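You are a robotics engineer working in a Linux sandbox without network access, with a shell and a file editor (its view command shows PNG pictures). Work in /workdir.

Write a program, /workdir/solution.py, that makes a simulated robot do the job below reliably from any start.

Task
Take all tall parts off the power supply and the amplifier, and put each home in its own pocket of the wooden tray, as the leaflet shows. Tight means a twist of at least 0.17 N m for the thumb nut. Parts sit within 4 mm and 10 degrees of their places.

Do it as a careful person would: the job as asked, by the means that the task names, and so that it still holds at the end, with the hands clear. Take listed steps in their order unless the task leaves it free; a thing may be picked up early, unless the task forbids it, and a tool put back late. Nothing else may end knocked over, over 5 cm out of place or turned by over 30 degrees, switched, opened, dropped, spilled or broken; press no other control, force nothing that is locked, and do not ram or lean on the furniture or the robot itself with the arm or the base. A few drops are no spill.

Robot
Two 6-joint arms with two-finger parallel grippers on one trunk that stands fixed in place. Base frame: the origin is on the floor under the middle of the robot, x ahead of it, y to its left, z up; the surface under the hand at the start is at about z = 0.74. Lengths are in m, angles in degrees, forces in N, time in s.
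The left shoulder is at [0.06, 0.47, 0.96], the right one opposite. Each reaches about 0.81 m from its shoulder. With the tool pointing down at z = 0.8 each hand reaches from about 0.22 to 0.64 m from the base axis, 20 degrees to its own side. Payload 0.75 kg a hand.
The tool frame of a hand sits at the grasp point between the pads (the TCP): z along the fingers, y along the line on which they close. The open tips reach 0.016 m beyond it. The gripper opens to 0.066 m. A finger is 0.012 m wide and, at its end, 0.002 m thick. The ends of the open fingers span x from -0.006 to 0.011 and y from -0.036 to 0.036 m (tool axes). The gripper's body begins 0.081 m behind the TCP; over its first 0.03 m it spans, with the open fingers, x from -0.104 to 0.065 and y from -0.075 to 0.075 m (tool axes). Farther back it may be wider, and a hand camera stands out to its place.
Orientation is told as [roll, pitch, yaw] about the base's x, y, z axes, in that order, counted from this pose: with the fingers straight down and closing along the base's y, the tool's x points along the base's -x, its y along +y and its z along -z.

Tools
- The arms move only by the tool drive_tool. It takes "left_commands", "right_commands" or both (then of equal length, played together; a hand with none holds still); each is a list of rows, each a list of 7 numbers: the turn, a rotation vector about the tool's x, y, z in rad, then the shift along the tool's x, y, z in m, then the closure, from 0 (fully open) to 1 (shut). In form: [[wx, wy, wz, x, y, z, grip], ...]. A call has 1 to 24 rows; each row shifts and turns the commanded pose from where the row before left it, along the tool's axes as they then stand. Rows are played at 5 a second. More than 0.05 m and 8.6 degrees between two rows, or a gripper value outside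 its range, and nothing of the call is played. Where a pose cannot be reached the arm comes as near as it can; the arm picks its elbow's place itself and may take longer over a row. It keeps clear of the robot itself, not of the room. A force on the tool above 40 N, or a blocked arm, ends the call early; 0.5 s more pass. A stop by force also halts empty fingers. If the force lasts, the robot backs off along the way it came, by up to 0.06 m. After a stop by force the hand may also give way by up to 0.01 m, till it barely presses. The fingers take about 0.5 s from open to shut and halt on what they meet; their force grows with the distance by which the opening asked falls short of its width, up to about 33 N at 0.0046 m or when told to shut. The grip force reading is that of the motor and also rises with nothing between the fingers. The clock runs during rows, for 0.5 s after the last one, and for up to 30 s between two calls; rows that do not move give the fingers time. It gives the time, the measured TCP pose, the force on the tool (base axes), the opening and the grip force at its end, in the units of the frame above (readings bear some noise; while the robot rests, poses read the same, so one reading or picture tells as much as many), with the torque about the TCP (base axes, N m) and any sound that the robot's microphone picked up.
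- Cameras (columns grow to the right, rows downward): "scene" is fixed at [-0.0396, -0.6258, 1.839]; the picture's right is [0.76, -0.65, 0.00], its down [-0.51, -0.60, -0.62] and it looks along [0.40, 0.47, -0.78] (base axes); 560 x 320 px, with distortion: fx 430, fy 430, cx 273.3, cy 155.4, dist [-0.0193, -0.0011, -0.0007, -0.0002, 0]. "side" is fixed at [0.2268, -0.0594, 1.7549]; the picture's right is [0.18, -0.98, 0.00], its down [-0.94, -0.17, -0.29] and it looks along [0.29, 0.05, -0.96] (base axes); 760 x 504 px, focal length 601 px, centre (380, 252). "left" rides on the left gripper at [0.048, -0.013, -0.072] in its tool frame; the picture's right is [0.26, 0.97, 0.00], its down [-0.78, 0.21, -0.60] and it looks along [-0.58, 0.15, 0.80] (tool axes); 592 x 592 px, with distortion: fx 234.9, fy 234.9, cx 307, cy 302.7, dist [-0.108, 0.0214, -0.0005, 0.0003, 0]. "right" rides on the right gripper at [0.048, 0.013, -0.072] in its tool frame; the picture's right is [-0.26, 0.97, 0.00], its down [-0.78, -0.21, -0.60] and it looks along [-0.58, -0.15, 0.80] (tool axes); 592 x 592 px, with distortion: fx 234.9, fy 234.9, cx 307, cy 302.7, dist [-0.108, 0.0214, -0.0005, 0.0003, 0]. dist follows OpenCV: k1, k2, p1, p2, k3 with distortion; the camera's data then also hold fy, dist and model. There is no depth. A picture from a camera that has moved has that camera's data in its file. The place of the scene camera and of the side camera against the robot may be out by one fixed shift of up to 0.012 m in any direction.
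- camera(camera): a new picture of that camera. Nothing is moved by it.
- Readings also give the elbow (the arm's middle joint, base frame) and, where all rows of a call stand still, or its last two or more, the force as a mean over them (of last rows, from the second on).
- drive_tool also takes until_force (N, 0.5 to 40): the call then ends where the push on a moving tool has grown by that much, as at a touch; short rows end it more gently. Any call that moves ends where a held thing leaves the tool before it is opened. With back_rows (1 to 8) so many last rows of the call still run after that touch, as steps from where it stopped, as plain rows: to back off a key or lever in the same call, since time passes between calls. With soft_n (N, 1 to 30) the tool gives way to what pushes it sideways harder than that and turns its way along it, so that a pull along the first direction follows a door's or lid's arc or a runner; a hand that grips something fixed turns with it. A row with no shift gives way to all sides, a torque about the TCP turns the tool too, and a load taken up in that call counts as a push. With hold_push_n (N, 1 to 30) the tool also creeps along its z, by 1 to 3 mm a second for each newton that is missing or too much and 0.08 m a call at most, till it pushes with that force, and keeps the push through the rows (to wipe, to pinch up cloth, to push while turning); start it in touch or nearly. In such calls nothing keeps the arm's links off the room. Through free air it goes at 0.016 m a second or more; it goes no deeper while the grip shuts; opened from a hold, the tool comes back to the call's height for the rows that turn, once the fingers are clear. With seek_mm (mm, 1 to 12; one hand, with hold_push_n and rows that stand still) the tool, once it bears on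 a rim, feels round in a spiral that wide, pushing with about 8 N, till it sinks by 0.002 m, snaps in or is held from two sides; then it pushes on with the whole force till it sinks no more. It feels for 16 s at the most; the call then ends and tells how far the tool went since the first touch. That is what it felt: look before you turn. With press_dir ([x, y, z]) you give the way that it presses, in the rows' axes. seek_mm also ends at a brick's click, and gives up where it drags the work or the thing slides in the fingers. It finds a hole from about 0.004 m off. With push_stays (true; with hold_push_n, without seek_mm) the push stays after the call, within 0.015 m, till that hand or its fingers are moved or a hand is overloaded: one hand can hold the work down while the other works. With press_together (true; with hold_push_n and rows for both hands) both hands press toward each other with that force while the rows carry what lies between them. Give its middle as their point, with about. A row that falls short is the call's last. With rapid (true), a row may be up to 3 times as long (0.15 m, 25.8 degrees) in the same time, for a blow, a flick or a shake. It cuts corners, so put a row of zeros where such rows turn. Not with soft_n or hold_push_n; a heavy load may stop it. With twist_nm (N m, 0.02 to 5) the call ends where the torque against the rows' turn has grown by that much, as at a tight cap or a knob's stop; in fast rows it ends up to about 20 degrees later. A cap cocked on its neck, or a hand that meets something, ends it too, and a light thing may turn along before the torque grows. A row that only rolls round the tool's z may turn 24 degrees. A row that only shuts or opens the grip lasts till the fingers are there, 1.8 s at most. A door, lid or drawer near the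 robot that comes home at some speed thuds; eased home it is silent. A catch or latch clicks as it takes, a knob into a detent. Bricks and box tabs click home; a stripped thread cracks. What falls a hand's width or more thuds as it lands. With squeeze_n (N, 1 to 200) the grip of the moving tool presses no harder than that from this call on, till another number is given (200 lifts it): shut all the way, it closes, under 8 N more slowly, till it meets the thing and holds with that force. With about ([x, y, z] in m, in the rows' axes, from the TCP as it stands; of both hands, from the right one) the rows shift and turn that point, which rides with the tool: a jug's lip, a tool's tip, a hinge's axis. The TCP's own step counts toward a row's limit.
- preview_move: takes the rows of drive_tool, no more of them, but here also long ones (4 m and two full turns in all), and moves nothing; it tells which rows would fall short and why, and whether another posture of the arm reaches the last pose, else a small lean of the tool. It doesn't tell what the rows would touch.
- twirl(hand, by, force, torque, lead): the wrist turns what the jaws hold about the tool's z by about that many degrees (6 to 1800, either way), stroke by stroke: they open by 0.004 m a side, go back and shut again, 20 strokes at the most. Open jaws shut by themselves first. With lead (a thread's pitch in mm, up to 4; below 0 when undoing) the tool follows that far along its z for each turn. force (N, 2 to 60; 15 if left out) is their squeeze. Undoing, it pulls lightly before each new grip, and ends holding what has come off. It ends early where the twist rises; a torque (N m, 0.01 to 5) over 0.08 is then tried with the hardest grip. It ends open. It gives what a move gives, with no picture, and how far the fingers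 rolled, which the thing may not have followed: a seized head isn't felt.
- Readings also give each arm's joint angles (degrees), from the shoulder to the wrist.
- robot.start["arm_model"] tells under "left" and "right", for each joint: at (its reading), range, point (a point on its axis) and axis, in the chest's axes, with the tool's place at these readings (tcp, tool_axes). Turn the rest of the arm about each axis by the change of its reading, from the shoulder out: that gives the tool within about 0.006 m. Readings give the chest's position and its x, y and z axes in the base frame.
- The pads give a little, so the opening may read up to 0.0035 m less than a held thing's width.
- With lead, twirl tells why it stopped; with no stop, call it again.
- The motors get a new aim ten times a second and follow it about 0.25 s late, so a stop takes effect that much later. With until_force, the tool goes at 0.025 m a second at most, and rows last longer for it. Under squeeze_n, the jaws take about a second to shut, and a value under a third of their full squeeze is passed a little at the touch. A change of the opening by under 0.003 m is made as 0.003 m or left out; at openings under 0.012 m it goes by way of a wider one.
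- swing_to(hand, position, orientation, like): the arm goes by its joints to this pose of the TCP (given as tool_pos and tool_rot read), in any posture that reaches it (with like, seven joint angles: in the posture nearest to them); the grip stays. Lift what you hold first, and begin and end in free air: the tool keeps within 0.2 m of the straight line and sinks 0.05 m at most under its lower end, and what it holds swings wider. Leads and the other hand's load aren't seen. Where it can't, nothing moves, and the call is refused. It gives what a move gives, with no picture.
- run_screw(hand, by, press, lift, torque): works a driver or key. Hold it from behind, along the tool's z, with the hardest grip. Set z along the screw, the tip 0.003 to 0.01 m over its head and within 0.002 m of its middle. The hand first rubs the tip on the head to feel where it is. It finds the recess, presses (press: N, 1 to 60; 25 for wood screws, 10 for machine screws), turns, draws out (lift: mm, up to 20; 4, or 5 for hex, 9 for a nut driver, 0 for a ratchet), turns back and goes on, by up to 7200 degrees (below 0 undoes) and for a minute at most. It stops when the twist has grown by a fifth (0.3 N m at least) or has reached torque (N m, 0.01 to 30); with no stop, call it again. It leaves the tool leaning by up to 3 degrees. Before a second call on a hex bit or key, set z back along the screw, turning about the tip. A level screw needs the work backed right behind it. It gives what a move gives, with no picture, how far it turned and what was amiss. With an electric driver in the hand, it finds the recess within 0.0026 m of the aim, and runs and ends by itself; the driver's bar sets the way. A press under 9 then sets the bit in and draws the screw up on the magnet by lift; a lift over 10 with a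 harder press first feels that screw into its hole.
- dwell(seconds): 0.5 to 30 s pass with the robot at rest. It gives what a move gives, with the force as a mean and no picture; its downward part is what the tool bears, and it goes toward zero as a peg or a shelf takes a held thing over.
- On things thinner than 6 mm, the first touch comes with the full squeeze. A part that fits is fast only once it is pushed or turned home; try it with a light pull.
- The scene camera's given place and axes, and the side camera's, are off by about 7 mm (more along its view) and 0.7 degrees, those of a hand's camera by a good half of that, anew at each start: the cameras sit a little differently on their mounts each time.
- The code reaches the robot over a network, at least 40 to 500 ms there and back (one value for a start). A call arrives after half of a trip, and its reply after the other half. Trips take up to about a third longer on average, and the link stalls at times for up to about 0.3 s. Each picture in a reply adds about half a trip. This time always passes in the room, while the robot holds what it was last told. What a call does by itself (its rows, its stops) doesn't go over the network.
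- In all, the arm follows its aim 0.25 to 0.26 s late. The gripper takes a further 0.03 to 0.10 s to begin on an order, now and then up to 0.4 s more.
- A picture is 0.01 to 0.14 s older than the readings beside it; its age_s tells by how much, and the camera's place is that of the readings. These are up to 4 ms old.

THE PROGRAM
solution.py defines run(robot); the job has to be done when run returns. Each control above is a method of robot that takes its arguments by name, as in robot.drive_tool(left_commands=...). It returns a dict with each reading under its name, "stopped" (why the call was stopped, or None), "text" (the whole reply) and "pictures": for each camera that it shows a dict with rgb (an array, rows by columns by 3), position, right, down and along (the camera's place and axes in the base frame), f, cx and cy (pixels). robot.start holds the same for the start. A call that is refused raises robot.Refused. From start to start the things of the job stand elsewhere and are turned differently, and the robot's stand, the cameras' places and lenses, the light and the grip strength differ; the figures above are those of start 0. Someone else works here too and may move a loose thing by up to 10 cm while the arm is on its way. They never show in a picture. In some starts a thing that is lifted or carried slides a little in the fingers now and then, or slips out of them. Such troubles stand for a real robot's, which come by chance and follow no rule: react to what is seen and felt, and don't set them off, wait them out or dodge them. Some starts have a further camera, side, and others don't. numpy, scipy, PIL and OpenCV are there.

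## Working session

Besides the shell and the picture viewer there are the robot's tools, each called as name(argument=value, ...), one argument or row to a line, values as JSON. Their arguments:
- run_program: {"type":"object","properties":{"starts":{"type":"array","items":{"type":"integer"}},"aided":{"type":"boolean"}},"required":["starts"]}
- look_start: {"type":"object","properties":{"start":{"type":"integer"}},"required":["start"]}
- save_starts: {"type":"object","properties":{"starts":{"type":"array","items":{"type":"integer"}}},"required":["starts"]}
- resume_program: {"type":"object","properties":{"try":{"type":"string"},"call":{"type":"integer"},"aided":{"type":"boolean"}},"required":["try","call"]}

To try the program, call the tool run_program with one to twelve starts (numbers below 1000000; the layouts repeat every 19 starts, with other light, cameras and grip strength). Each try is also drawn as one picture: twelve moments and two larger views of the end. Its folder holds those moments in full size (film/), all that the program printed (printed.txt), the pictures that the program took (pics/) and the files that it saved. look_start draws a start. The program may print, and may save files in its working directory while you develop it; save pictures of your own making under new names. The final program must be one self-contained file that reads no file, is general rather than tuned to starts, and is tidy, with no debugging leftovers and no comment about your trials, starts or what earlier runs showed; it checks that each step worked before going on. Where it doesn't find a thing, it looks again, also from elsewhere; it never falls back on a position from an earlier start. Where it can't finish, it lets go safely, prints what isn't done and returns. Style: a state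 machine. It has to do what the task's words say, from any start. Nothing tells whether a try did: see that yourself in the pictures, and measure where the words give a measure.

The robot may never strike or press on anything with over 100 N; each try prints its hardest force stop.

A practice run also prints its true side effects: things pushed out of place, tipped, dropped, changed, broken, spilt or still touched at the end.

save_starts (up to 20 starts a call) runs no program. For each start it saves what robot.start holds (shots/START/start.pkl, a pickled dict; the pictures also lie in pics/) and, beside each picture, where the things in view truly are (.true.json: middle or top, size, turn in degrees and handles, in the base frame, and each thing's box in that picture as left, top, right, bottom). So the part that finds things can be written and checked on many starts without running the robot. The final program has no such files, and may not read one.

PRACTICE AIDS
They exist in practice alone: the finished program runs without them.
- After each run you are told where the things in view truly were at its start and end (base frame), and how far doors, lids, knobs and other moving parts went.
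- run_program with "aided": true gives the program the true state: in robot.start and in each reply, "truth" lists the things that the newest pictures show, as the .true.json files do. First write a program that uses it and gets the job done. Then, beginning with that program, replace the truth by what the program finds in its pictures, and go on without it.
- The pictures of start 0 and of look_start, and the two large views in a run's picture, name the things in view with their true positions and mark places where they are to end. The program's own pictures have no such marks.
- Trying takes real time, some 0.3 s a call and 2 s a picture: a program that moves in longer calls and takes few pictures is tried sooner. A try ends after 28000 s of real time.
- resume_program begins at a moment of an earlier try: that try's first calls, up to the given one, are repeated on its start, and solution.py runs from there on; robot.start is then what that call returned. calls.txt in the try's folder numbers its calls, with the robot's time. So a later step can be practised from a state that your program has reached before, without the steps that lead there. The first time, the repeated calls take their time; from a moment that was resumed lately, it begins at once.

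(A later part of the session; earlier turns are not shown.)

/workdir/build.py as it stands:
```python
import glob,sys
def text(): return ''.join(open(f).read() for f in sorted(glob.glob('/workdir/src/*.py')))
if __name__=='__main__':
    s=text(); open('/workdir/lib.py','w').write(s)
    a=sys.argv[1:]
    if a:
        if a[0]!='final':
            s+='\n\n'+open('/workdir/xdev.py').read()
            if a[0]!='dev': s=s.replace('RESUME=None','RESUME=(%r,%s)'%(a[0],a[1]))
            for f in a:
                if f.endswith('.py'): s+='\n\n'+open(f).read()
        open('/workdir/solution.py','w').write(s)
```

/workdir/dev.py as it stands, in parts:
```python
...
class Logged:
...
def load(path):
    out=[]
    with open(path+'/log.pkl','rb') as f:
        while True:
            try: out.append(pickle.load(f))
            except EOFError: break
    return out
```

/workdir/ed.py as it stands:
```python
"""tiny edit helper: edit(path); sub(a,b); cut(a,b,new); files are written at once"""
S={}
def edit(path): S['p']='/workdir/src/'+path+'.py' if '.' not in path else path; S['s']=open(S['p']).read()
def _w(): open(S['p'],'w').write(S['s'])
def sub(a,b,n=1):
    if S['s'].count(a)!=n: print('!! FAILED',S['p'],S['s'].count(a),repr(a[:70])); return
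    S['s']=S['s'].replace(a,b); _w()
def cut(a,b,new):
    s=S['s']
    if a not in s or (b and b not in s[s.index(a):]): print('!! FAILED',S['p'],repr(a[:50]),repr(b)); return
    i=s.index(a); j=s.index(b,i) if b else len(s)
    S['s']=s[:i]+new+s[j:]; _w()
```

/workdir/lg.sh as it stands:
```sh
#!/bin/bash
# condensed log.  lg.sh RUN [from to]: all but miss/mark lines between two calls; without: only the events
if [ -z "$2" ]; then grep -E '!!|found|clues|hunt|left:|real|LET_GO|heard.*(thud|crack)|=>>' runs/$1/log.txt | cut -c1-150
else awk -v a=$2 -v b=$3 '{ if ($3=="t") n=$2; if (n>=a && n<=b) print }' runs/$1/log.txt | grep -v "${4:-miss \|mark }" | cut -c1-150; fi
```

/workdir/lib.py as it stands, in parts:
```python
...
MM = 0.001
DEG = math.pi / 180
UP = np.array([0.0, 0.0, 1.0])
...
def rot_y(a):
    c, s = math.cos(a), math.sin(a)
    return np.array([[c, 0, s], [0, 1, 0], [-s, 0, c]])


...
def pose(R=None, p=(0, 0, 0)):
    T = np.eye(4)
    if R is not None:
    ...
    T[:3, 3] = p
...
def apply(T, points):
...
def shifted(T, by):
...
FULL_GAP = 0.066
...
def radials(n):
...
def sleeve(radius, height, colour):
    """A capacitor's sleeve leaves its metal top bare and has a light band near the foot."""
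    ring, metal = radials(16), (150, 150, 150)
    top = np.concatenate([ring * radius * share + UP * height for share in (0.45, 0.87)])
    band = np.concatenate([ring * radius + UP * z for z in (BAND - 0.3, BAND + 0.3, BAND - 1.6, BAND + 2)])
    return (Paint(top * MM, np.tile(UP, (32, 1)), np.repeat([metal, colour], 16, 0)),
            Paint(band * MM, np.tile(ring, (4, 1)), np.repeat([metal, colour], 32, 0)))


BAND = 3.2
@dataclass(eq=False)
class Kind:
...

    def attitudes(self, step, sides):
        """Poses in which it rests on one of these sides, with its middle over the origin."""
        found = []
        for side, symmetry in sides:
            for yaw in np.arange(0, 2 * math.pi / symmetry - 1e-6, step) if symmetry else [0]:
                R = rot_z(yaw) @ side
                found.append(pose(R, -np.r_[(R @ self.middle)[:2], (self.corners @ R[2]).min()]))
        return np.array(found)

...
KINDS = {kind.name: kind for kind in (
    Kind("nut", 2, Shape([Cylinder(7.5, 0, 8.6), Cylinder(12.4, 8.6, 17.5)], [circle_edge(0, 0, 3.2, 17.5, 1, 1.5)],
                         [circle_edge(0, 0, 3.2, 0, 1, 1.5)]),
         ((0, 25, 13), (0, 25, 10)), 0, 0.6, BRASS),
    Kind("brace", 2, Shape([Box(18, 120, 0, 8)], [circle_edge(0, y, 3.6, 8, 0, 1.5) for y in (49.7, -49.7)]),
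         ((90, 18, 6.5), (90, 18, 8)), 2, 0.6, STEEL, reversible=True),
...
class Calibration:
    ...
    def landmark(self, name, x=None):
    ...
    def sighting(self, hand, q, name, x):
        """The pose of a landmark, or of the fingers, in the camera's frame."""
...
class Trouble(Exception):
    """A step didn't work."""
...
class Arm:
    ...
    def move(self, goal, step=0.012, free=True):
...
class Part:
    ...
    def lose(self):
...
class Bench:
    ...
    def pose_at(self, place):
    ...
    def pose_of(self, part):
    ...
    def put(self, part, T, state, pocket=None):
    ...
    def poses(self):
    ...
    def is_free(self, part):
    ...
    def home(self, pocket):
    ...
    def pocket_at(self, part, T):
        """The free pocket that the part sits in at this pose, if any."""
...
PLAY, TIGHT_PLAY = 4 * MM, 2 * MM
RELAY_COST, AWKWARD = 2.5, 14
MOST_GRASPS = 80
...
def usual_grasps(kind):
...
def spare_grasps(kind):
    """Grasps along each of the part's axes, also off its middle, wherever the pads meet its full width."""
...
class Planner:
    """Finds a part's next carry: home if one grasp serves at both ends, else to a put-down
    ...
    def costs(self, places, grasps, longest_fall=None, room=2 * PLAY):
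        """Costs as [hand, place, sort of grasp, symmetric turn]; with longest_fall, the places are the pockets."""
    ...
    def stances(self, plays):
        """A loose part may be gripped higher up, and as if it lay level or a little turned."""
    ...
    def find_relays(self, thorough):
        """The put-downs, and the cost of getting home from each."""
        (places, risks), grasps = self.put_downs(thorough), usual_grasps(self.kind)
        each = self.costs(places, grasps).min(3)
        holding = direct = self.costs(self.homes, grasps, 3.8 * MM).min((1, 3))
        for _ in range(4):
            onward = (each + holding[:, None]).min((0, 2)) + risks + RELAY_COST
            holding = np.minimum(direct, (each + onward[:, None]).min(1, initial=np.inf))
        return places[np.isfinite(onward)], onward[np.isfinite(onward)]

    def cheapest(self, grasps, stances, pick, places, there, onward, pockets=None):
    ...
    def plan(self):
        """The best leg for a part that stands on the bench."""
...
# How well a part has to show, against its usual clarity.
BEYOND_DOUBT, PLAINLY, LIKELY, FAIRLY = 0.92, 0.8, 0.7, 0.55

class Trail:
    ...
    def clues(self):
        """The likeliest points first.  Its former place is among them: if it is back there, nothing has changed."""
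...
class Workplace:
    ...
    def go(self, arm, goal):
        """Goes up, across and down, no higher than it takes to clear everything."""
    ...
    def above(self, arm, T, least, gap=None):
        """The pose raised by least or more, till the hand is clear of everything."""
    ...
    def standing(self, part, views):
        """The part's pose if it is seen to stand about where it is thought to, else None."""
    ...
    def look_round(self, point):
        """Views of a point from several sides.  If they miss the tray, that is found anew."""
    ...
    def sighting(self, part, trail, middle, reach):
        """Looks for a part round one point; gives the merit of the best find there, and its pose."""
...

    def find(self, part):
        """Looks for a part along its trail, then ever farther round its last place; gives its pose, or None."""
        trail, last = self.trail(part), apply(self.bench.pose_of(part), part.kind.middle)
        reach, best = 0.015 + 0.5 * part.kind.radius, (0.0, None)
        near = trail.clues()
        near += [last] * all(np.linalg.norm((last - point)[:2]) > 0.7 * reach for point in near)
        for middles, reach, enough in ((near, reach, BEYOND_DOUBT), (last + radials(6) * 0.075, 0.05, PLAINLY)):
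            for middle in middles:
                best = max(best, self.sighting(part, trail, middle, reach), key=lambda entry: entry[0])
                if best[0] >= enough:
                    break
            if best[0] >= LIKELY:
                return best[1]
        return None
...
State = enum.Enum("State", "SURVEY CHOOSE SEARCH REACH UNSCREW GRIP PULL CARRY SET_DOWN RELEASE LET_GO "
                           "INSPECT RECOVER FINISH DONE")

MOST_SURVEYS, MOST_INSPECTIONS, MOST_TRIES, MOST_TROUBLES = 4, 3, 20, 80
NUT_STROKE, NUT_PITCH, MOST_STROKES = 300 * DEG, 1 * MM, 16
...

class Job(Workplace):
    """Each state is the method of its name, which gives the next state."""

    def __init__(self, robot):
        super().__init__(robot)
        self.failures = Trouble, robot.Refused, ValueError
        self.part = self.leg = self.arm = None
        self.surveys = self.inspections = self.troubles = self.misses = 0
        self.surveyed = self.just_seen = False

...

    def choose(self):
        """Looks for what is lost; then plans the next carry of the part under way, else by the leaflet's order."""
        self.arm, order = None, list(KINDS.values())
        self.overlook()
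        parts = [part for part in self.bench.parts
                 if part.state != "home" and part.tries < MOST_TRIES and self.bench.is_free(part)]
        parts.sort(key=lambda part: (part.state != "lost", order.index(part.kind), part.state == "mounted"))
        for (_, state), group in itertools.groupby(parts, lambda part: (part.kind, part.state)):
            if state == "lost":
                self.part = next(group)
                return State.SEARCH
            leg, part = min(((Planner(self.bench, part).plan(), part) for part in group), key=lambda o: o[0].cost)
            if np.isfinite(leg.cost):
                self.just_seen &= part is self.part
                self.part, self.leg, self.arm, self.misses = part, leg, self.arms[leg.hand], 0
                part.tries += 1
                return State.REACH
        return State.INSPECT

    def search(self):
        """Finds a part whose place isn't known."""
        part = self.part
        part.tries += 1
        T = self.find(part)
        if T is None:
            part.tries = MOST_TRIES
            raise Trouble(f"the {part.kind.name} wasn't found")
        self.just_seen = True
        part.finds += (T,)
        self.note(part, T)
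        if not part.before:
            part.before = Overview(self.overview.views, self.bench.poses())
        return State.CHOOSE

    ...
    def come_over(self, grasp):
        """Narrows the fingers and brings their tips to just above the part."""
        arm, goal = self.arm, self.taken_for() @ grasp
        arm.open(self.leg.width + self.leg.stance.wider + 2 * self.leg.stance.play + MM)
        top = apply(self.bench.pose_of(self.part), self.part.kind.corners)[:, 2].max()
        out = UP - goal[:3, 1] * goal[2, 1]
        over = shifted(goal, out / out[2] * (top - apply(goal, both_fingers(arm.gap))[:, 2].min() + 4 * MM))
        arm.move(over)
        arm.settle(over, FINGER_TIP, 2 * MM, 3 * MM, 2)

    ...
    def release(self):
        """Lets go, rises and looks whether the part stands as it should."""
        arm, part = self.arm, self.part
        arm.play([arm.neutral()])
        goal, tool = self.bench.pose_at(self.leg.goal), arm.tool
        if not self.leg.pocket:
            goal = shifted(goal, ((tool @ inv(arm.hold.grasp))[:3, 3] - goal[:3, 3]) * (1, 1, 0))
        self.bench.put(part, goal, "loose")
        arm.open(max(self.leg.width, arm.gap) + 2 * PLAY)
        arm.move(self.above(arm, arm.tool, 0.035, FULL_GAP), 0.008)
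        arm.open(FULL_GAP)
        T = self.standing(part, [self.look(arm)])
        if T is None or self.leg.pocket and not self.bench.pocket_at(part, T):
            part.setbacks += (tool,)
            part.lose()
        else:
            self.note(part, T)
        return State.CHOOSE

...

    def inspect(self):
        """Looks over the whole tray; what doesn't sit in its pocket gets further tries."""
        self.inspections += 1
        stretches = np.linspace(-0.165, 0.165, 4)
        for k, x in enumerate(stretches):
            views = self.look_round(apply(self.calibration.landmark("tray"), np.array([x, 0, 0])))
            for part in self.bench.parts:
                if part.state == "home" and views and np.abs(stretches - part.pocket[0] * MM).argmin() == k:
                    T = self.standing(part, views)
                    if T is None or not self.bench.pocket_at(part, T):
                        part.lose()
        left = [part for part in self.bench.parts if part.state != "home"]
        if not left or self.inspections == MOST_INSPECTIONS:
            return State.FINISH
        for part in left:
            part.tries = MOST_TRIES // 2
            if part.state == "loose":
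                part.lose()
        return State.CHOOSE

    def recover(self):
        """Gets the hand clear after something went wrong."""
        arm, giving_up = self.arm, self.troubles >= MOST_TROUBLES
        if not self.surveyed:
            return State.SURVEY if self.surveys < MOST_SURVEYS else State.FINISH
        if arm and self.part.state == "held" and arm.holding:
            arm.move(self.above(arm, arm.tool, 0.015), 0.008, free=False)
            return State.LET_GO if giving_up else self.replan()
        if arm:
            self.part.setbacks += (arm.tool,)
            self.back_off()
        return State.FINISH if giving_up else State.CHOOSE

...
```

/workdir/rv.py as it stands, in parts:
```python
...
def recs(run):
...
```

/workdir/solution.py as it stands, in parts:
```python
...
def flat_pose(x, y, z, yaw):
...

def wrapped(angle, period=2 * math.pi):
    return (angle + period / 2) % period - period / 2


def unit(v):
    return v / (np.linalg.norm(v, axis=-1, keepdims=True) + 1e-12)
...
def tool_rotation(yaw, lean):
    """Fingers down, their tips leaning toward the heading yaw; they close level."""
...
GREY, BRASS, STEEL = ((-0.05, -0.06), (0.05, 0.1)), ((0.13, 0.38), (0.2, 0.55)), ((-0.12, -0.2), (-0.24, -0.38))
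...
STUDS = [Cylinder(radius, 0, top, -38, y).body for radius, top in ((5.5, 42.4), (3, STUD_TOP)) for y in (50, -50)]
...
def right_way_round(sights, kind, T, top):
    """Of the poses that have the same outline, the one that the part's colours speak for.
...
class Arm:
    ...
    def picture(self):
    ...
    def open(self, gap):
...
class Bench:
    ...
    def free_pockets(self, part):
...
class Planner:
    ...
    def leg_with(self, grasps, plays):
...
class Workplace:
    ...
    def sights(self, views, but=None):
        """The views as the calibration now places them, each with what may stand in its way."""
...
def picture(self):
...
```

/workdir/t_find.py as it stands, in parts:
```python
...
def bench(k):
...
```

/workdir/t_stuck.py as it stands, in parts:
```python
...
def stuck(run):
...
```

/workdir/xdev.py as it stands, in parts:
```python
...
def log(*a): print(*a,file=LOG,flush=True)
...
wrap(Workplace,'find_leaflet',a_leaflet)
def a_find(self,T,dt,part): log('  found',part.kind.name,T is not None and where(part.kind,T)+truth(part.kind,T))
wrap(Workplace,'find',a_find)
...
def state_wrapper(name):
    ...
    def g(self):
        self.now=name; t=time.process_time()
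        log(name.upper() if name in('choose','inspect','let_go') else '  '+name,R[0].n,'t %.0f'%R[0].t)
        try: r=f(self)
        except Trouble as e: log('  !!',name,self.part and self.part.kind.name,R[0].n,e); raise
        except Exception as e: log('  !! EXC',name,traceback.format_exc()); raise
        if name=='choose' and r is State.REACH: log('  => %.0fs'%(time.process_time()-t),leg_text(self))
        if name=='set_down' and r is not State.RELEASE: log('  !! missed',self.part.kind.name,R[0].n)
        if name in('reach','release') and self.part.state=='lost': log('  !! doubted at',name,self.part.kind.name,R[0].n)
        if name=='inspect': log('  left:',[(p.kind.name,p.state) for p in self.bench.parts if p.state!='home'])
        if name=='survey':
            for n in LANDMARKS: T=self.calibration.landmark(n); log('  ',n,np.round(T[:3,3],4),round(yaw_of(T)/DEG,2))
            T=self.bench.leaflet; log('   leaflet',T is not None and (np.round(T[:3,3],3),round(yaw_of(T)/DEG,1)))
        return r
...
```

```bash
cd /workdir; cat > e.py <<'EOF'
from ed import *
edit('b_models')
sub('''BAND = 3.2
@dataclass(eq=False)''','''@dataclass(eq=False)''')
sub('''    ring, metal = radials(16), (150, 150, 150)
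''','''    ring, metal, band_height = radials(16), (150, 150, 150), 3.2
''')
sub('''    band = np.concatenate([ring * radius + UP * z for z in (BAND - 0.3, BAND + 0.3, BAND - 1.6, BAND + 2)])
''','''    band = np.concatenate([ring * radius + UP * (band_height + z) for z in (-0.3, 0.3, -1.6, 2)])
''')
sub('''    def attitudes(self, step, sides):''','''    def leanings(self):
        """Poses on an edge, against its upright one, from which a flat part falls back when it is let go."""
        width, _, height = np.ptp(self.corners, axis=0)
        turns = [rot_y(55 * DEG), rot_y(-55 * DEG)] if width > 2 * height else []
        return [pose(R, -UP * (self.corners @ R[2]).min()) for R in turns]

    def attitudes(self, step, sides):''')
edit('f_plan')
sub('''RELAY_COST, AWKWARD = 2.5, 14''','''RELAY_COST, LEANING_COST, AWKWARD = 2.5, 10, 14''')
sub('''        return places[np.isfinite(onward)], onward[np.isfinite(onward)]
''','''        relays, upright = [(places, onward)], places[:, 2, 2] > 0.5
        if thorough:
            relays += [(places[upright] @ leaning, onward[upright] + LEANING_COST) for leaning in self.kind.leanings()]
        places, onward = (np.concatenate(column) for column in zip(*relays))
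        return places[np.isfinite(onward)], onward[np.isfinite(onward)]
''')
edit('g_work')
cut('''    def find(self, part):''',None,'''    def find(self, part, ring):
        """Looks for a part along its trail, then in this ring round its last place; gives its pose, or None."""
        trail, last = self.trail(part), apply(self.bench.pose_of(part), part.kind.middle)
        reach, best, found = 0.015 + 0.5 * part.kind.radius, LIKELY, None
        near = trail.clues()
        near += [last] * all(np.linalg.norm((last - point)[:2]) > 0.7 * reach for point in near)
        for middle in near:
            merit, T = self.sighting(part, trail, middle, reach)
            if merit >= BEYOND_DOUBT:
                return T
            if merit >= best:
                best, found = merit, T
        if found is not None or not ring:
            return found
        for middle in last + radials(6 * ring) * 0.075 * ring:
            merit, T = self.sighting(part, trail, middle, 0.05)
            if merit >= PERHAPS:
                merit, T = self.sighting(part, trail, apply(T, part.kind.middle), reach)
                if merit >= FAIRLY:
                    return T
        return None

''')
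sub('''BEYOND_DOUBT, PLAINLY, LIKELY, FAIRLY = 0.92, 0.8, 0.7, 0.55''','''BEYOND_DOUBT, PLAINLY, LIKELY, FAIRLY, PERHAPS = 0.92, 0.8, 0.7, 0.55, 0.42''')
edit('h_states')
sub('''MOST_SURVEYS, MOST_INSPECTIONS, MOST_TRIES, MOST_TROUBLES = 4, 3, 20, 80''','''MOST_SURVEYS, MOST_REPEATS, MOST_TRIES, MOST_TROUBLES, RINGS = 4, 5, 20, 80, 3''')
sub('''class Job(Workplace):''','''def way_out(T):
    """The way in which the fingers slide off what lies between them, per unit of height."""
    out = UP - T[:3, 1] * T[2, 1]
    return out / out[2]


class Job(Workplace):''')
sub('''        self.surveys = self.inspections = self.troubles = self.misses = 0
''','''        self.steps = sorted({kind.step for kind in KINDS.values()})
        self.surveys = self.repeats = self.troubles = self.misses = self.ring = 0
''')
sub('''    def choose(self):''','''    def due(self):
        """The parts that the leaflet has called for so far and that aren't home."""
        return [part for part in self.bench.parts if part.state != "home" and part.kind.step <= self.steps[0]]

    def choose(self):''')
sub('''        parts = [part for part in self.bench.parts
                 if part.state != "home" and part.tries < MOST_TRIES and self.bench.is_free(part)]
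''','''        parts = [part for part in self.due() if part.tries < MOST_TRIES and self.bench.is_free(part)]
''')
sub('''        """Finds a part whose place isn't known."""
        part = self.part
        part.tries += 1
        T = self.find(part)
        if T is None:
            part.tries = MOST_TRIES
            raise Trouble(f"the {part.kind.name} wasn't found")
        self.just_seen = True
''','''        """Finds a part whose place isn't known.  After each search in vain the next one goes farther."""
        part = self.part
        part.tries += 1
        T = self.find(part, self.ring)
        if T is None:
            self.ring = (self.ring + 1) % RINGS
            if not self.ring:
                part.tries = MOST_TRIES
            raise Trouble(f"the {part.kind.name} wasn't found")
        self.just_seen, self.ring = True, 0
''')
sub('''        out = UP - goal[:3, 1] * goal[2, 1]
        over = shifted(goal, out / out[2] * (top''','''        over = shifted(goal, way_out(goal) * (top''')
sub('''        arm.move(self.above(arm, arm.tool, 0.035, FULL_GAP), 0.008)
''','''        arm.move(self.above(arm, shifted(arm.tool, way_out(goal @ self.leg.grasp) * 0.035), 0, FULL_GAP), 0.008)
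''')
cut('''    def inspect(self):''','''    def recover(self):''','''    def inspect(self):
        """Ends a step of the leaflet with a look over the tray; what doesn't sit in its pocket gets further tries."""
        stretches = np.linspace(-0.165, 0.165, 4)
        for k, x in enumerate(stretches):
            parts = [part for part in self.bench.parts
                     if part.state == "home" and np.abs(stretches - part.pocket[0] * MM).argmin() == k]
            views = self.look_round(apply(self.calibration.landmark("tray"), np.array([x, 0, 0]))) if parts else []
            for part in parts if views else []:
                T = self.standing(part, views)
                if T is None or not self.bench.pocket_at(part, T):
                    part.lose()
        if self.due() and self.repeats < MOST_REPEATS:
            self.repeats += 1
            for part in self.due():
                part.tries = MOST_TRIES // 2
                if part.state == "loose":
                    part.lose()
        else:
            self.steps.pop(0)
        return State.CHOOSE if self.steps else State.FINISH

''')
edit('xdev.py')
sub("def a_find(self,T,dt,part):","def a_find(self,T,dt,part,ring):")
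sub("log('  left:',[(p.kind.name,p.state) for p in self.bench.parts if p.state!='home'])","log('  left:',self.steps,[(p.kind.name,p.state) for p in self.bench.parts if p.state not in('home','mounted')])")
EOF
python3 e.py; python3 build.py; timeout 550 python3 t_mc.py - 32,132,136 -; timeout 100 python3 -c "
from t_stuck import *
B,part=stuck('021_start119'); t=time.time(); leg=Planner(B,part).plan(); G=B.pose_at(leg.goal); print(leg.cost,leg.hand,leg.width,G.round(3),(G@leg.grasp).round(3),(B.pose_of(part)@leg.grasp).round(3),time.time()-t)"
```

```text
32 FAIL 6 L16 brace [0.518, -0.052, 0.761] tilt 90  r110/8:17.7@55 r110/8:18.9@55 r110/8:18.9@55 r110/8:18.9@55 r110/8:18.9@55 r110/8:18.9@55 LOOP 7s
132 FAIL 6 L16 brace [0.521, -0.017, 0.758] tilt 58  r-27/8:19.1@55 r-27/8:18.3@55 r-27/8:18.3@55 r-27/8:18.3@55 r-27/8:18.3@55 r-27/8:18.3@55 LOOP 8s
136 ok 2 L18 brace [0.498, 0.396, 0.757] tilt 90  l153/8:17.0@55 l0/18:8.9 2s
inf left 0.018000000000000002 [[-0.071 -0.997 -0.     0.477]
 [ 0.997 -0.071  0.     0.021]
 [-0.     0.     1.     0.746]
 [ 0.     0.     0.     1.   ]] [[-0.982  0.071  0.173  0.478]
 [-0.07  -0.997  0.012  0.021]
 [ 0.174  0.     0.985  0.74 ]
 [ 0.     0.     0.     1.   ]] [[-0.974 -0.001  0.225  0.539]
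 [ 0.225 -0.     0.974  0.212]
 [-0.001  1.     0.     0.75 ]
 [ 0.     0.     0.     1.   ]] 0.6328639984130859
```

```bash
cd /workdir; cat dev.py; ./lg.sh 021_start119 | grep -v clues | head -14 | cut -c1-140; grep -n "brace" runs/021_start119/log.txt | head -20 | cut -c1-140
```

```text
"""dev helpers: logging proxy for the robot"""
import pickle, numpy as np, time
class Logged:
    def __init__(s, robot, log=print):
        s._r=robot; s.start=robot.start; s.Refused=robot.Refused; s._f=open('log.pkl','wb'); s.n=0; s.t=0; s.log=log; s.truth=[]; s.open_last=None
        pickle.dump(('start',{},robot.start,''),s._f); s._f.flush()
    def __getattr__(s,name):
        f=getattr(s._r,name)
        def g(**kw):
            if s.open_last and name=='drive_tool':
                rows=kw.get('left_commands') or kw['right_commands']
                if not np.any(np.array(rows[-1][:6])>1e-9):
                    for row in rows[-s.open_last[0]:]: row[6]=s.open_last[1]
                    s.open_last=None
            try: r=f(**kw)
            except s.Refused as e:
                pickle.dump((name,kw,{'refused':str(e)},s.n),s._f); s._f.flush(); raise
            s.n+=1; s.t=r.get('t',s.t)
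            if name=='camera' and r.get('truth'):
                th=r['truth']; s.truth=th['things'] if isinstance(th,dict) and 'things' in th else th
            if r.get('heard'): s.log('      heard',r['heard'],s.n)
            pickle.dump((name,kw,r,s.n),s._f); s._f.flush(); return r
        return g
def load(path):
    out=[]
    with open(path+'/log.pkl','rb') as f:
        while True:
            try: out.append(pickle.load(f))
            except EOFError: break
    return out
    hunt cover [55, 57, 59] 22s M 0.98 (0.51 803, fav 0.05) [0.634, 0.407, 0.766] tilt 11 yaw 82 TRUE d [1, 2, 0] tilt 12 yaw -99.0
  found cover [0.634, 0.407, 0.766] tilt 11 yaw 82 TRUE d [1, 2, 0] tilt 12 yaw -99.0
  =>> 0s nut held left lean 0 cost 3.7  [0.424, 0.052, 0.761] tilt 0 yaw 30
  =>> 0s nut held left lean 0 cost 3.8  [0.424, 0.051, 0.761] tilt 0 yaw 15
  !! DROP brace 303
  !! carry brace 305 the brace left the left hand
    hunt brace [313, 315, 318] 50s M 1.14 (0.54 592, fav 0.25) [0.539, 0.222, 0.75] tilt 90 yaw 23 TRUE d [2, 0, 1] tilt 90 yaw 87.0
  found brace [0.539, 0.222, 0.75] tilt 90 yaw 23 TRUE d [2, 0, 1] tilt 90 yaw 87.0
  !! DROP cover 330
  !! carry cover 332 the cover left the left hand
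    hunt cover [340, 342, 344] 27s M 1.19 (0.52 888, fav 0.25) [0.645, 0.295, 0.766] tilt 11 yaw 106 TRUE d [1, 1, 0] tilt 11 yaw -75.0
  found cover [0.645, 0.295, 0.766] tilt 11 yaw 106 TRUE d [1, 1, 0] tilt 11 yaw -75.0
  !! DROP wide coil 429
  !! carry wide coil 431 the wide coil left the left hand
233:  => 0s brace mounted left lean 20 cost 2.1  home
236:    fit brace [297] 0.47 243 | 0.3 0.3 -0.0 | 0.0 0.1 -0.1
247:  !! DROP brace 303
248:  !! carry brace 305 the brace left the left hand
252:    clues brace (0.498 0.222: 1.38) (0.597 0.225: 0.35) (0.511 0.384: 0.00) (0.449 0.397: 0.17) (0.594 -0.396: 0.06)
259:    hunt brace [313, 315, 318] 50s M 1.14 (0.54 592, fav 0.25) [0.539, 0.222, 0.75] tilt 90 yaw 23 TRUE d [2, 0, 1] tilt 90 yaw 87.0
260:  found brace [0.539, 0.222, 0.75] tilt 90 yaw 23 TRUE d [2, 0, 1] tilt 90 yaw 87.0
1200:  left: [('brace', 'lost')]
1203:    clues brace (0.493 0.228: 1.08) (0.592 0.223: 0.44) (0.511 0.384: 0.01) (0.617 0.454: 0.20) (0.449 0.397: 0.20)
1210:    hunt brace [1128, 1130, 1133] 43s M 1.16 (0.60 592, fav 0.15) [0.539, 0.222, 0.749] tilt 90 yaw 86 TRUE d [2, 0, 0] tilt 90 yaw 87.
1211:  found brace [0.539, 0.222, 0.749] tilt 90 yaw 86 TRUE d [2, 0, 0] tilt 90 yaw 87.0
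1265:  left: [('brace', 'lost')]
1268:    clues brace (0.493 0.229: 1.06) (0.592 0.223: 0.41) (0.511 0.384: 0.01) (0.626 0.361: 0.20) (0.449 0.397: 0.17)
1275:    hunt brace [1171, 1173, 1176] 43s M 1.00 (0.57 592, fav 0.05) [0.539, 0.222, 0.75] tilt 90 yaw 4 TRUE d [2, 0, 1] tilt 90 yaw 87.0
1276:  found brace [0.539, 0.222, 0.75] tilt 90 yaw 4 TRUE d [2, 0, 1] tilt 90 yaw 87.0
1330:  left: [('brace', 'loose')]
```

```bash
cd /workdir; cat > t.py <<'EOF'
from t_stuck import *
B,part=stuck('021_start119'); P=Planner(B,part); print(P.start.round(3)); print(B.calibration.landmark('tray').round(3),B.calibration.landmark('supply').round(3))
g=spare_grasps(part.kind); st=P.stances([PLAY,TIGHT_PLAY])
pick=np.concatenate([P.costs((P.start@s.offset)[None],g,room=s.wider+2*s.play)+s.cost for s in st],1)
m=pick.min((1,3)); print(np.isfinite(m).sum(1), np.sort(m[0])[:10])
best=np.argsort(m.min(0))[:80]
pl,on=P.find_relays(True); print(len(pl),(pl[:,2,2]<.9).sum())
there=P.costs(pl,g[best]); print(np.isfinite(there).any((1,3)).sum(1), np.isfinite(there[:,(pl[:,2,2]<.9)]).any((1,3)).sum(1))
for i in best[:8]: print(g.widths[i],(P.start@g.poses[i,0]).round(3)[:3].tolist(),m[:,i])
EOF
python3 t.py
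```

```text
[[ 0.001 -0.999  0.052  0.539]
 [ 0.     0.052  0.999  0.218]
 [-1.    -0.001  0.     0.75 ]
 [ 0.     0.     0.     1.   ]]
[[-0.071 -0.997  0.     0.488]
 [ 0.997 -0.071  0.    -0.017]
 [ 0.     0.     1.     0.752]
 [ 0.     0.     0.     1.   ]] [[ 0.006  1.     0.     0.511]
 [-1.     0.006  0.     0.346]
 [ 0.     0.     1.     0.747]
 [ 0.     0.     0.     1.   ]]
[224   0] [1.00908303 1.00908303 1.20831676 1.20831676 1.2099548  1.2099548
 1.30535585 1.30535585 1.31164133 1.31164133]
0 0
[0 0] [0 0]
0.008 [[0.999, 0.052, -0.001, 0.536], [-0.052, 0.999, -0.0, 0.223], [0.001, 0.0, 1.0, 0.732]] [1.00908303        inf]
0.008 [[-0.999, 0.052, 0.001, 0.542], [0.052, 0.999, 0.0, 0.222], [-0.001, 0.0, -1.0, 0.768]] [1.00908303        inf]
0.008 [[-0.999, 0.052, 0.001, 0.567], [0.052, 0.999, 0.0, 0.221], [-0.001, 0.0, -1.0, 0.762]] [1.20831676        inf]
0.008 [[0.999, 0.052, -0.001, 0.511], [-0.052, 0.999, -0.0, 0.224], [0.001, 0.0, 1.0, 0.737]] [1.20831676        inf]
0.008 [[-0.999, 0.052, 0.001, 0.517], [0.052, 0.999, 0.0, 0.224], [-0.001, 0.0, -1.0, 0.762]] [1.2099548       inf]
0.008 [[0.999, 0.052, -0.001, 0.561], [-0.052, 0.999, -0.0, 0.221], [0.001, 0.0, 1.0, 0.737]] [1.2099548       inf]
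0.008 [[-0.984, 0.052, -0.172, 0.519], [0.051, 0.999, 0.009, 0.224], [0.173, 0.0, -0.985, 0.762]] [1.30535585        inf]
0.008 [[0.984, 0.052, 0.172, 0.559], [-0.051, 0.999, -0.009, 0.221], [-0.173, 0.0, 0.985, 0.738]] [1.30535585        inf]
```

```bash
cd /workdir; cat > t.py <<'EOF'
from t_stuck import *
ks=[k for w,k in recs('021_start119') if w=='hunt' and k['kind']=='brace' and k['merit']>.75]
for k in ks[:2]:
    B=bench(k); part=B.parts[k['index']]; B.put(part,k['fit'],'loose'); P=Planner(B,part)
    t=time.time(); leg=P.plan(); G=B.pose_at(leg.goal); print(leg.cost,leg.hand,leg.width,G.round(3)[:3].tolist(),(G@leg.grasp).round(3)[:3].tolist(),time.time()-t)
    g=usual_grasps(part.kind); print(P.covered, np.sort(P.costs(P.homes,g,3.8*MM).ravel())[:5], [(p.kind.name,p.pocket) for p in B.parts if p.state=='home'])
EOF
python3 t.py
```

```text
17.94902006792235 left 0.008 [[-0.287, -0.866, -0.41, 0.555], [0.497, -0.5, 0.709, 0.555], [-0.819, 0.0, 0.574, 0.747]] [[-0.866, -0.41, -0.287, 0.561], [-0.5, 0.709, 0.497, 0.55], [-0.0, 0.574, -0.819, 0.764]] 1.2900817394256592
[0.] [1.44967698 1.58119654 2.07358378 2.34343718 2.36728552] [('nut', (-20, -43, 18, 18)), ('nut', (-20, -6.1, 18, 18))]
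inf left 0.018000000000000002 [[-0.071, -0.997, -0.0, 0.477], [0.997, -0.071, 0.0, 0.021], [-0.0, 0.0, 1.0, 0.746]] [[-0.982, 0.071, 0.173, 0.478], [-0.07, -0.997, 0.012, 0.021], [0.174, 0.0, 0.985, 0.74]] 0.5007388591766357
[0.] [inf inf inf inf inf] [('nut', (-20, -43, 18, 18)), ('nut', (-20, -6.1, 18, 18)), ('wide coil', (-186, -26.3, 49.2, 49.2)), ('choke', (-132, 35.6, 33, 27)), ('choke', (-84, 35.6, 33, 27)), ('transformer', (-186, 35.5, 44, 37)), ('narrow coil', (-84, -26.2, 37.3, 37.3)), ('narrow coil', (-132, -26.2, 37.3, 37.3)), ('slim capacitor', (196, -14, 16, 16)), ('slim capacitor', (196, 30, 16, 16)), ('fat capacitor', (158, 44, 25, 25)), ('fat capacitor', (158, 3, 25, 25)), ('short block', (158, -40, 19, 23)), ('long block', (80, 8, 21, 59)), ('long block', (118, 8, 21, 59)), ('cover', (-20, 43.8, 57, 51))]
```

```bash
cd /workdir; sed -n 312,324p runs/021_start119/calls.txt | cut -c1-120; cat > xres.py <<'EOF'
# dev only: go on from a moment of an earlier try, with a fresh survey
RUN='021_start119'
def run(robot):
    t0=time.time(); robot=R[0]=Logged(robot,log)
    robot.start=dict(pickle.load(open('/workdir/runs/%s/log.pkl'%RUN,'rb'))[2])
    job=J[0]=Job(robot)
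    for arm in job.arms.values(): arm.picture()
    survey=job.survey
    def again():
        r=survey(); B=job.bench
        for p in B.parts:
            if p.kind.name=='nut': pk=B.free_pockets(p)[0]; B.put(p,B.home(pk),'home',pk)
            if p.kind.name=='brace': B.put(p,flat_pose(.53,.21,.75,1.5),'lost'); p.before=None
        B.parts[:]=[p for p in B.parts]; job.steps=[2]
        return r
    job.survey=again
    try: job.run()
    finally: log('real %.0f cpu %.0f sim %.0f'%(time.time()-t0,time.process_time(),R[0].t))
EOF
python3 build.py dev xres.py; tail -5 solution.py
```

```text
312 773.0 s drive_tool
313 773.3 s camera
314 778.5 s drive_tool
315 778.8 s camera
316 783.3 s drive_tool
317 787.5 s drive_tool
318 787.8 s camera
319 822.1 s drive_tool
320 822.4 s camera
321 822.8 s camera
322 824.9 s swing_to
323 829.9 s drive_tool
324 830.2 s camera
        B.parts[:]=[p for p in B.parts]; job.steps=[2]
        return r
    job.survey=again
    try: job.run()
    finally: log('real %.0f cpu %.0f sim %.0f'%(time.time()-t0,time.process_time(),R[0].t))
```

resume_program(
  try="021_start119",
  call=321,
  aided=true,
)

```text
start 119: the program ran to its end; ended at 1353 s after 188 calls; force stops 0; side effects: none; picture: runs/022_start119/film.png
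truly, at the start (base frame, m): pocket tray middle [0.484, -0.018, 0.746], turned 94.0 degrees; main transformer middle [0.51, 0.383, 0.764], turned -90.0 degrees; little choke middle [0.578, 0.3, 0.76], turned -90.0 degrees; little choke middle [0.442, 0.3, 0.76], turned -90.0 degrees; wide ring coil middle [0.51, 0.3, 0.755], turned -90.0 degrees; narrow ring coil middle [0.442, -0.291, 0.753], turned -90.0 degrees; narrow ring coil middle [0.442, -0.399, 0.753], turned -90.0 degrees; long cooling block middle [0.566, -0.291, 0.764], turned -90.0 degrees; long cooling block middle [0.566, -0.399, 0.764], turned -90.0 degrees; short cooling block middle [0.465, -0.345, 0.759], turned -90.0 degrees; fat capacitor middle [0.58, -0.345, 0.765], turned -90.0 degrees; fat capacitor middle [0.526, -0.345, 0.765], turned -90.0 degrees; slim capacitor middle [0.499, -0.291, 0.759], turned -90.0 degrees; slim capacitor middle [0.499, -0.399, 0.759], turned -90.0 degrees; shield cover middle [0.633, 0.405, 0.766], turned -99.0 degrees; steel brace middle [0.51, 0.383, 0.793], turned -90.0 degrees
truly, at the end (base frame, m): pocket tray middle [0.488, -0.021, 0.746], turned 94.0 degrees; main transformer middle [0.51, 0.383, 0.764], turned -90.0 degrees; little choke middle [0.578, 0.3, 0.76], turned -90.0 degrees; little choke middle [0.442, 0.3, 0.76], turned -90.0 degrees; wide ring coil middle [0.51, 0.3, 0.755], turned -90.0 degrees; narrow ring coil middle [0.442, -0.291, 0.753], turned -90.0 degrees; narrow ring coil middle [0.442, -0.399, 0.753], turned -90.0 degrees; long cooling block middle [0.566, -0.291, 0.764], turned -90.0 degrees; long cooling block middle [0.566, -0.399, 0.764], turned -90.0 degrees; short cooling block middle [0.465, -0.345, 0.759], turned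 -90.0 degrees; fat capacitor middle [0.58, -0.345, 0.765], turned -90.0 degrees; fat capacitor middle [0.526, -0.345, 0.765], turned -90.0 degrees; slim capacitor middle [0.499, -0.291, 0.759], turned -90.0 degrees; slim capacitor middle [0.499, -0.399, 0.759], turned -90.0 degrees; shield cover middle [0.444, -0.046, 0.767], turned -86.0 degrees; steel brace middle [0.478, 0.018, 0.75], turned -86.0 degrees
Not in the tray: wide coil, choke, choke, transformer, narrow coil, narrow coil, slim capacitor, slim capacitor, fat capacitor, fat capacitor, short block, long block, long block
```

```bash
cd /workdir; ./lg.sh 022_start119 60 200 | cut -c1-150 | head -70
```

```text
CHOOSE 64 t 992
  search 67 t 1026
    clues cover (0.635 0.420: 0.73) (0.706 0.398: 0.25) (0.652 0.347: 0.20) (0.820 0.186: 0.17)
    hunt cover [70, 72, 74] 19s M 1.26 (0.55 842, fav 0.25) [0.634, 0.407, 0.766] tilt 11 yaw 82 TRUE d [1, 2, 0] tilt 12 yaw -99.0
  found cover [0.634, 0.407, 0.766] tilt 11 yaw 82 TRUE d [1, 2, 0] tilt 12 yaw -99.0
CHOOSE 74 t 1045
  => 1s brace loose left lean -90 cost 18.0 stance 0.0 [0.627, 0.196, 0.75] tilt 55 yaw 30
  reach 77 t 1068
    fit brace [80] 0.50 206 | 0.4 0.8 -0.0 | -0.0 0.0 0.0
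  grip 80 t 1076
  pull 84 t 1082
  carry 86 t 1086
    held 88 0.65 97 | -0.1 -0.1 1.3 | 0.5 0.6 0.1  TRUE d [4, 2, 0] tilt 56 yaw -150.0
  set_down 88 t 1090
  release 91 t 1097
    fit brace [96] 0.26 206 | -0.2 -1.1 -0.1 | 0.1 -0.1 -0.1
    fit brace [96] 0.55 206 | -3.2 -2.5 -3.3 | 1.2 -1.8 0.1
  !! doubted at release brace 96
CHOOSE 96 t 1104
  search 99 t 1109
    clues brace (0.626 0.173: 0.70) (0.539 0.222: 0.02) (0.581 0.261: 0.20) (0.482 0.250: 0.09) (0.598 0.390: 0.07)
    hunt brace [102, 104, 106] 41s M 1.12 (0.52 721, fav 0.25) [0.626, 0.194, 0.745] tilt 1 yaw 30 TRUE d [2, 2, 1] tilt 0 yaw -150.0
  found brace [0.626, 0.194, 0.745] tilt 1 yaw 30 TRUE d [2, 2, 1] tilt 0 yaw -150.0
CHOOSE 106 t 1125
  => 0s brace loose left lean 20 cost 2.5  home
  reach 109 t 1160
    fit brace [112] 0.41 249 | -0.0 0.3 -0.1 | 0.1 0.0 -0.2
  grip 112 t 1167
  pull 116 t 1174
  carry 118 t 1180
    held 120 0.56 163 | 1.2 -0.3 0.2 | 0.3 -0.8 0.1  TRUE d [2, 0, 0] tilt 0 yaw -86.0
  set_down 120 t 1185
  release 122 t 1189
    fit brace [127] 0.52 249 | 2.1 0.1 -0.1 | 0.0 -0.1 -0.2
    fit brace [127] 0.68 244 | 4.2 0.8 -2.1 | 4.7 0.2 -0.4
  !! doubted at release brace 127
CHOOSE 127 t 1196
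  search 130 t 1201
    clues brace (0.478 0.021: 1.13) (0.626 0.194: 0.00) (0.392 0.167: 0.19) (0.491 0.175: 0.11) (0.562 -0.127: 0.10)
    hunt brace [133, 135, 137] 46s M 1.35 (0.66 600, fav 0.25) [0.481, 0.021, 0.751] tilt 3 yaw 94 TRUE d [4, 2, 1] tilt 0 yaw -86.0
  found brace [0.481, 0.021, 0.751] tilt 3 yaw 94 TRUE d [4, 2, 1] tilt 0 yaw -86.0
CHOOSE 137 t 1218
  => 0s cover loose left lean 30 cost 3.3  home
  reach 140 t 1253
    fit cover [143] 0.54 250 | -0.2 -0.0 0.1 | -0.0 -0.0 0.2
  grip 143 t 1260
  pull 147 t 1267
  carry 149 t 1271
    held 151 0.61 243 | -0.7 -0.3 0.2 | -0.2 0.4 0.0  TRUE d [4, 1, 1] tilt 1 yaw -86.0
  set_down 151 t 1277
  !! missed cover 155
  carry 155 t 1285
    held 157 0.63 243 | 0.8 -0.1 -0.7 | 0.4 -0.3 -0.0  TRUE d [3, 1, 1] tilt 0 yaw -87.0
  set_down 157 t 1287
  release 164 t 1299
    fit cover [169] 0.65 220 | -0.9 -1.9 0.6 | -0.0 -0.3 0.0
    fit cover [169] 0.67 220 | -1.1 -2.1 0.9 | -0.3 -0.4 -0.2
CHOOSE 169 t 1306
INSPECT 172 t 1311
    fit nut [175, 177, 179] 0.44 202 | 0.9 -0.7 0.0 | 0.0 -0.0 0.0
    fit nut [175, 177, 179] 0.44 203 | 0.9 -0.9 0.3 | -1.2 -0.8 0.0
    fit nut [175, 177, 179] 0.45 242 | 0.5 -0.2 0.4 | -0.0 0.1 -0.0
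    fit nut [175, 177, 179] 0.46 243 | 0.2 -0.3 0.6 | -0.6 0.5 0.0
    fit cover [175, 177, 179] 0.46 667 | -0.5 -2.0 0.3 | 0.3 0.2 -0.2
    fit cover [175, 177, 179] 0.47 668 | -0.5 -2.0 0.3 | 0.3 0.3 -0.2
    fit brace [183, 185, 187] 0.55 609 | 1.7 0.3 0.3 | -0.1 0.2 -0.1
    fit brace [183, 185, 187] 0.57 602 | 1.7 0.2 0.5 | -1.4 0.1 -0.1
  left: [] []
  finish 187 t 1348
real 464 cpu 203 sim 1353
```

```bash
cd /workdir; python3 build.py; awk 'length>120 {print FILENAME": "FNR": "$0}' src/*.py; cat > t_unused.py <<'EOF'
import ast,re,collections
s=open('lib.py').read(); t=ast.parse(s)
used=collections.Counter()
for n in ast.walk(t):
    if isinstance(n,ast.Name) and isinstance(n.ctx,ast.Load): used[n.id]+=1
    if isinstance(n,ast.Attribute) and isinstance(n.ctx,ast.Load): used[n.attr]+=1
for n in ast.walk(t):
    if isinstance(n,(ast.FunctionDef,ast.ClassDef)) and not used[n.name] and not n.name.startswith('__'): print('def',n.name)
    if isinstance(n,ast.Name) and isinstance(n.ctx,ast.Store) and not used[n.id] and n.id!='_': print('var',n.id,n.lineno)
    if isinstance(n,ast.Attribute) and isinstance(n.ctx,ast.Store) and not used[n.attr]: print('attr',n.attr,n.lineno)
    if isinstance(n,ast.FunctionDef):
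        loads={m.id for m in ast.walk(n) if isinstance(m,ast.Name) and isinstance(m.ctx,ast.Load)}
        for a in n.args.args:
            if a.arg not in loads and a.arg!='self': print('arg',n.name,a.arg)
        for m in ast.walk(n):
            if isinstance(m,ast.Name) and isinstance(m.ctx,ast.Store) and m.id not in loads and m.id!='_': print('local',n.name,m.id)
EOF
python3 t_unused.py; grep -n -B3 '^# -----' lib.py | grep -v '^--' | awk -F'[-:]' '{print}' | cut -c1-70 | head -60
```

```text
src/b_models.py: 406:     Kind("long block", 4, cooling_block(18, 56.4, 34.1, 11), ((90, 18, 24), (0, 56, 24)), 2, 0.6, GREY, reversible=True),
src/e_bench.py: 68:         return ([(body, T, MM) for part, T in self.poses().items() if part is not but for body in part.kind.shape.bodies]
src/f_plan.py: 211:         pick = np.concatenate([self.costs((self.start @ stance.offset)[None], grasps, room=stance.wider + 2 * stance.play)
src/f_plan.py: 224:             leg = min(leg, self.leg_with(grasps, [TIGHT_PLAY]), self.leg_with(spare_grasps(self.kind), [PLAY, TIGHT_PLAY]),
src/g_work.py: 237:         turns = [tool_rotation(heading * DEG, lean * DEG) for heading in range(-180, 180, 20) for lean in (0, 12, 24, 40)]
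src/g_work.py: 333:         return merit, right_way_round(self.sights(views, part), part.kind, fit.pose, 2 * UP + last[:3, 2] + 0.7 * fallen)
def wrapped
arg edges eye
def survey
def choose
def search
def unscrew
def pull
def set_down
def release
def let_go
def inspect
def recover
def finish
22-UP = np.array([0.0, 0.0, 1.0])
23-
24-
25:# ---------------------------------------------------------------- 
149-        return enter < leave
150-
151-
152:# ----------------------------------------------------------------
212-    return pose(np.c_[right, np.cross(along, right), along], (0.04
213-
214-
215:# ----------------------------------------------------------------
670-    return np.r_[points, points * (1, -1, 1)]
671-
672-
673:# ----------------------------------------------------------------
996-    return best
997-
998-
999:# ----------------------------------------------------------------
1104-            self.update(entry, about)
1105-
1106-
1107:# ---------------------------------------------------------------
1268-        self.play([self.neutral()] * 2, squeeze_n=FIRM_GRIP)
1269-
1270-
1271:# ---------------------------------------------------------------
1452-        return spots
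1453-
1454-
1455:# ---------------------------------------------------------------
1685-        pick = np.full((2, 1, *grasps.poses.shape[:2]), np.inf)
1686-        pick[HANDS.index(arm.hand), 0, 0, 0] = 0
1687-        return self.best_leg(grasps, [Stance(np.eye(4))], pick, 6
1688:# ---------------------------------------------------------------
2041-                    return T
2042-        return None
2043-
2044:# ---------------------------------------------------------------
```

```bash
cd /workdir; cat > e.py <<'EOF'
from ed import *
edit('a_geometry')
sub('''def wrapped(angle, period=2 * math.pi):
    return (angle + period / 2) % period - period / 2


''','')
edit('b_models')
sub('''11), ((90, 18, 24), (0, 56, 24)), 2, 0.6, GREY, reversible=True),''','''11), ((90, 18, 24), (0, 56, 24)), 2, 0.6, GREY,
         reversible=True),''')
edit('e_bench')
sub('''        return ([(body, T, MM) for part, T in self.poses().items() if part is not but for body in part.kind.shape.bodies]
                + [(body, self.calibration.landmark("supply"), -0.5 * MM) for body in STUDS])
''','''        parts = [(body, T, MM) for part, T in self.poses().items() if part is not but
                 for body in part.kind.shape.bodies]
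        return parts + [(body, self.calibration.landmark("supply"), -0.5 * MM) for body in STUDS]
''')
edit('f_plan')
sub('''        pick = np.concatenate([self.costs((self.start @ stance.offset)[None], grasps, room=stance.wider + 2 * stance.play)
                               + stance.cost for stance in stances], 1)
''','''        pick = np.concatenate([
            self.costs((self.start @ stance.offset)[None], grasps, room=stance.wider + 2 * stance.play) + stance.cost
            for stance in stances], 1)
''')
sub('''            leg = min(leg, self.leg_with(grasps, [TIGHT_PLAY]), self.leg_with(spare_grasps(self.kind), [PLAY, TIGHT_PLAY]),
                      key=lambda option: option.cost)
''','''            others = self.leg_with(grasps, [TIGHT_PLAY]), self.leg_with(spare_grasps(self.kind), [PLAY, TIGHT_PLAY])
            leg = min(leg, *others, key=lambda option: option.cost)
''')
edit('g_work')
sub('''        turns = [tool_rotation(heading * DEG, lean * DEG) for heading in range(-180, 180, 20) for lean in (0, 12, 24, 40)]
''','''        turns = [tool_rotation(heading * DEG, lean * DEG)
                 for heading in range(-180, 180, 20) for lean in (0, 12, 24, 40)]
''')
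sub('''        return merit, right_way_round(self.sights(views, part), part.kind, fit.pose, 2 * UP + last[:3, 2] + 0.7 * fallen)
''','''        top = 2 * UP + last[:3, 2] + 0.7 * fallen
        return merit, right_way_round(self.sights(views, part), part.kind, fit.pose, top)
''')
edit('build.py')
sub("''.join(open(f).read() for f in sorted(glob.glob('/workdir/src/*.py')))","'\\n\\n\\n'.join(open(f).read().strip('\\n') for f in sorted(glob.glob('/workdir/src/*.py')))+'\\n'")
EOF
python3 e.py; grep -l "wrapped" *.py | head; python3 build.py final; awk 'length>120' solution.py; wc -l solution.py; python3 -c "import solution"; grep -n "open(\|pickle\|import" solution.py | grep -v "arm.open\|def open"; rm -rf src_023; cp -r src src_023; cp solution.py lib023.py
```

```text
e.py
lib.py
lib020.py
lib021.py
solution.py
2405 solution.py
9:import enum
10:import functools
11:import itertools
12:import math
13:from dataclasses import dataclass
15:import cv2
16:import numpy as np
17:from scipy.spatial import ConvexHull
18:from scipy.spatial.transform import Rotation
```

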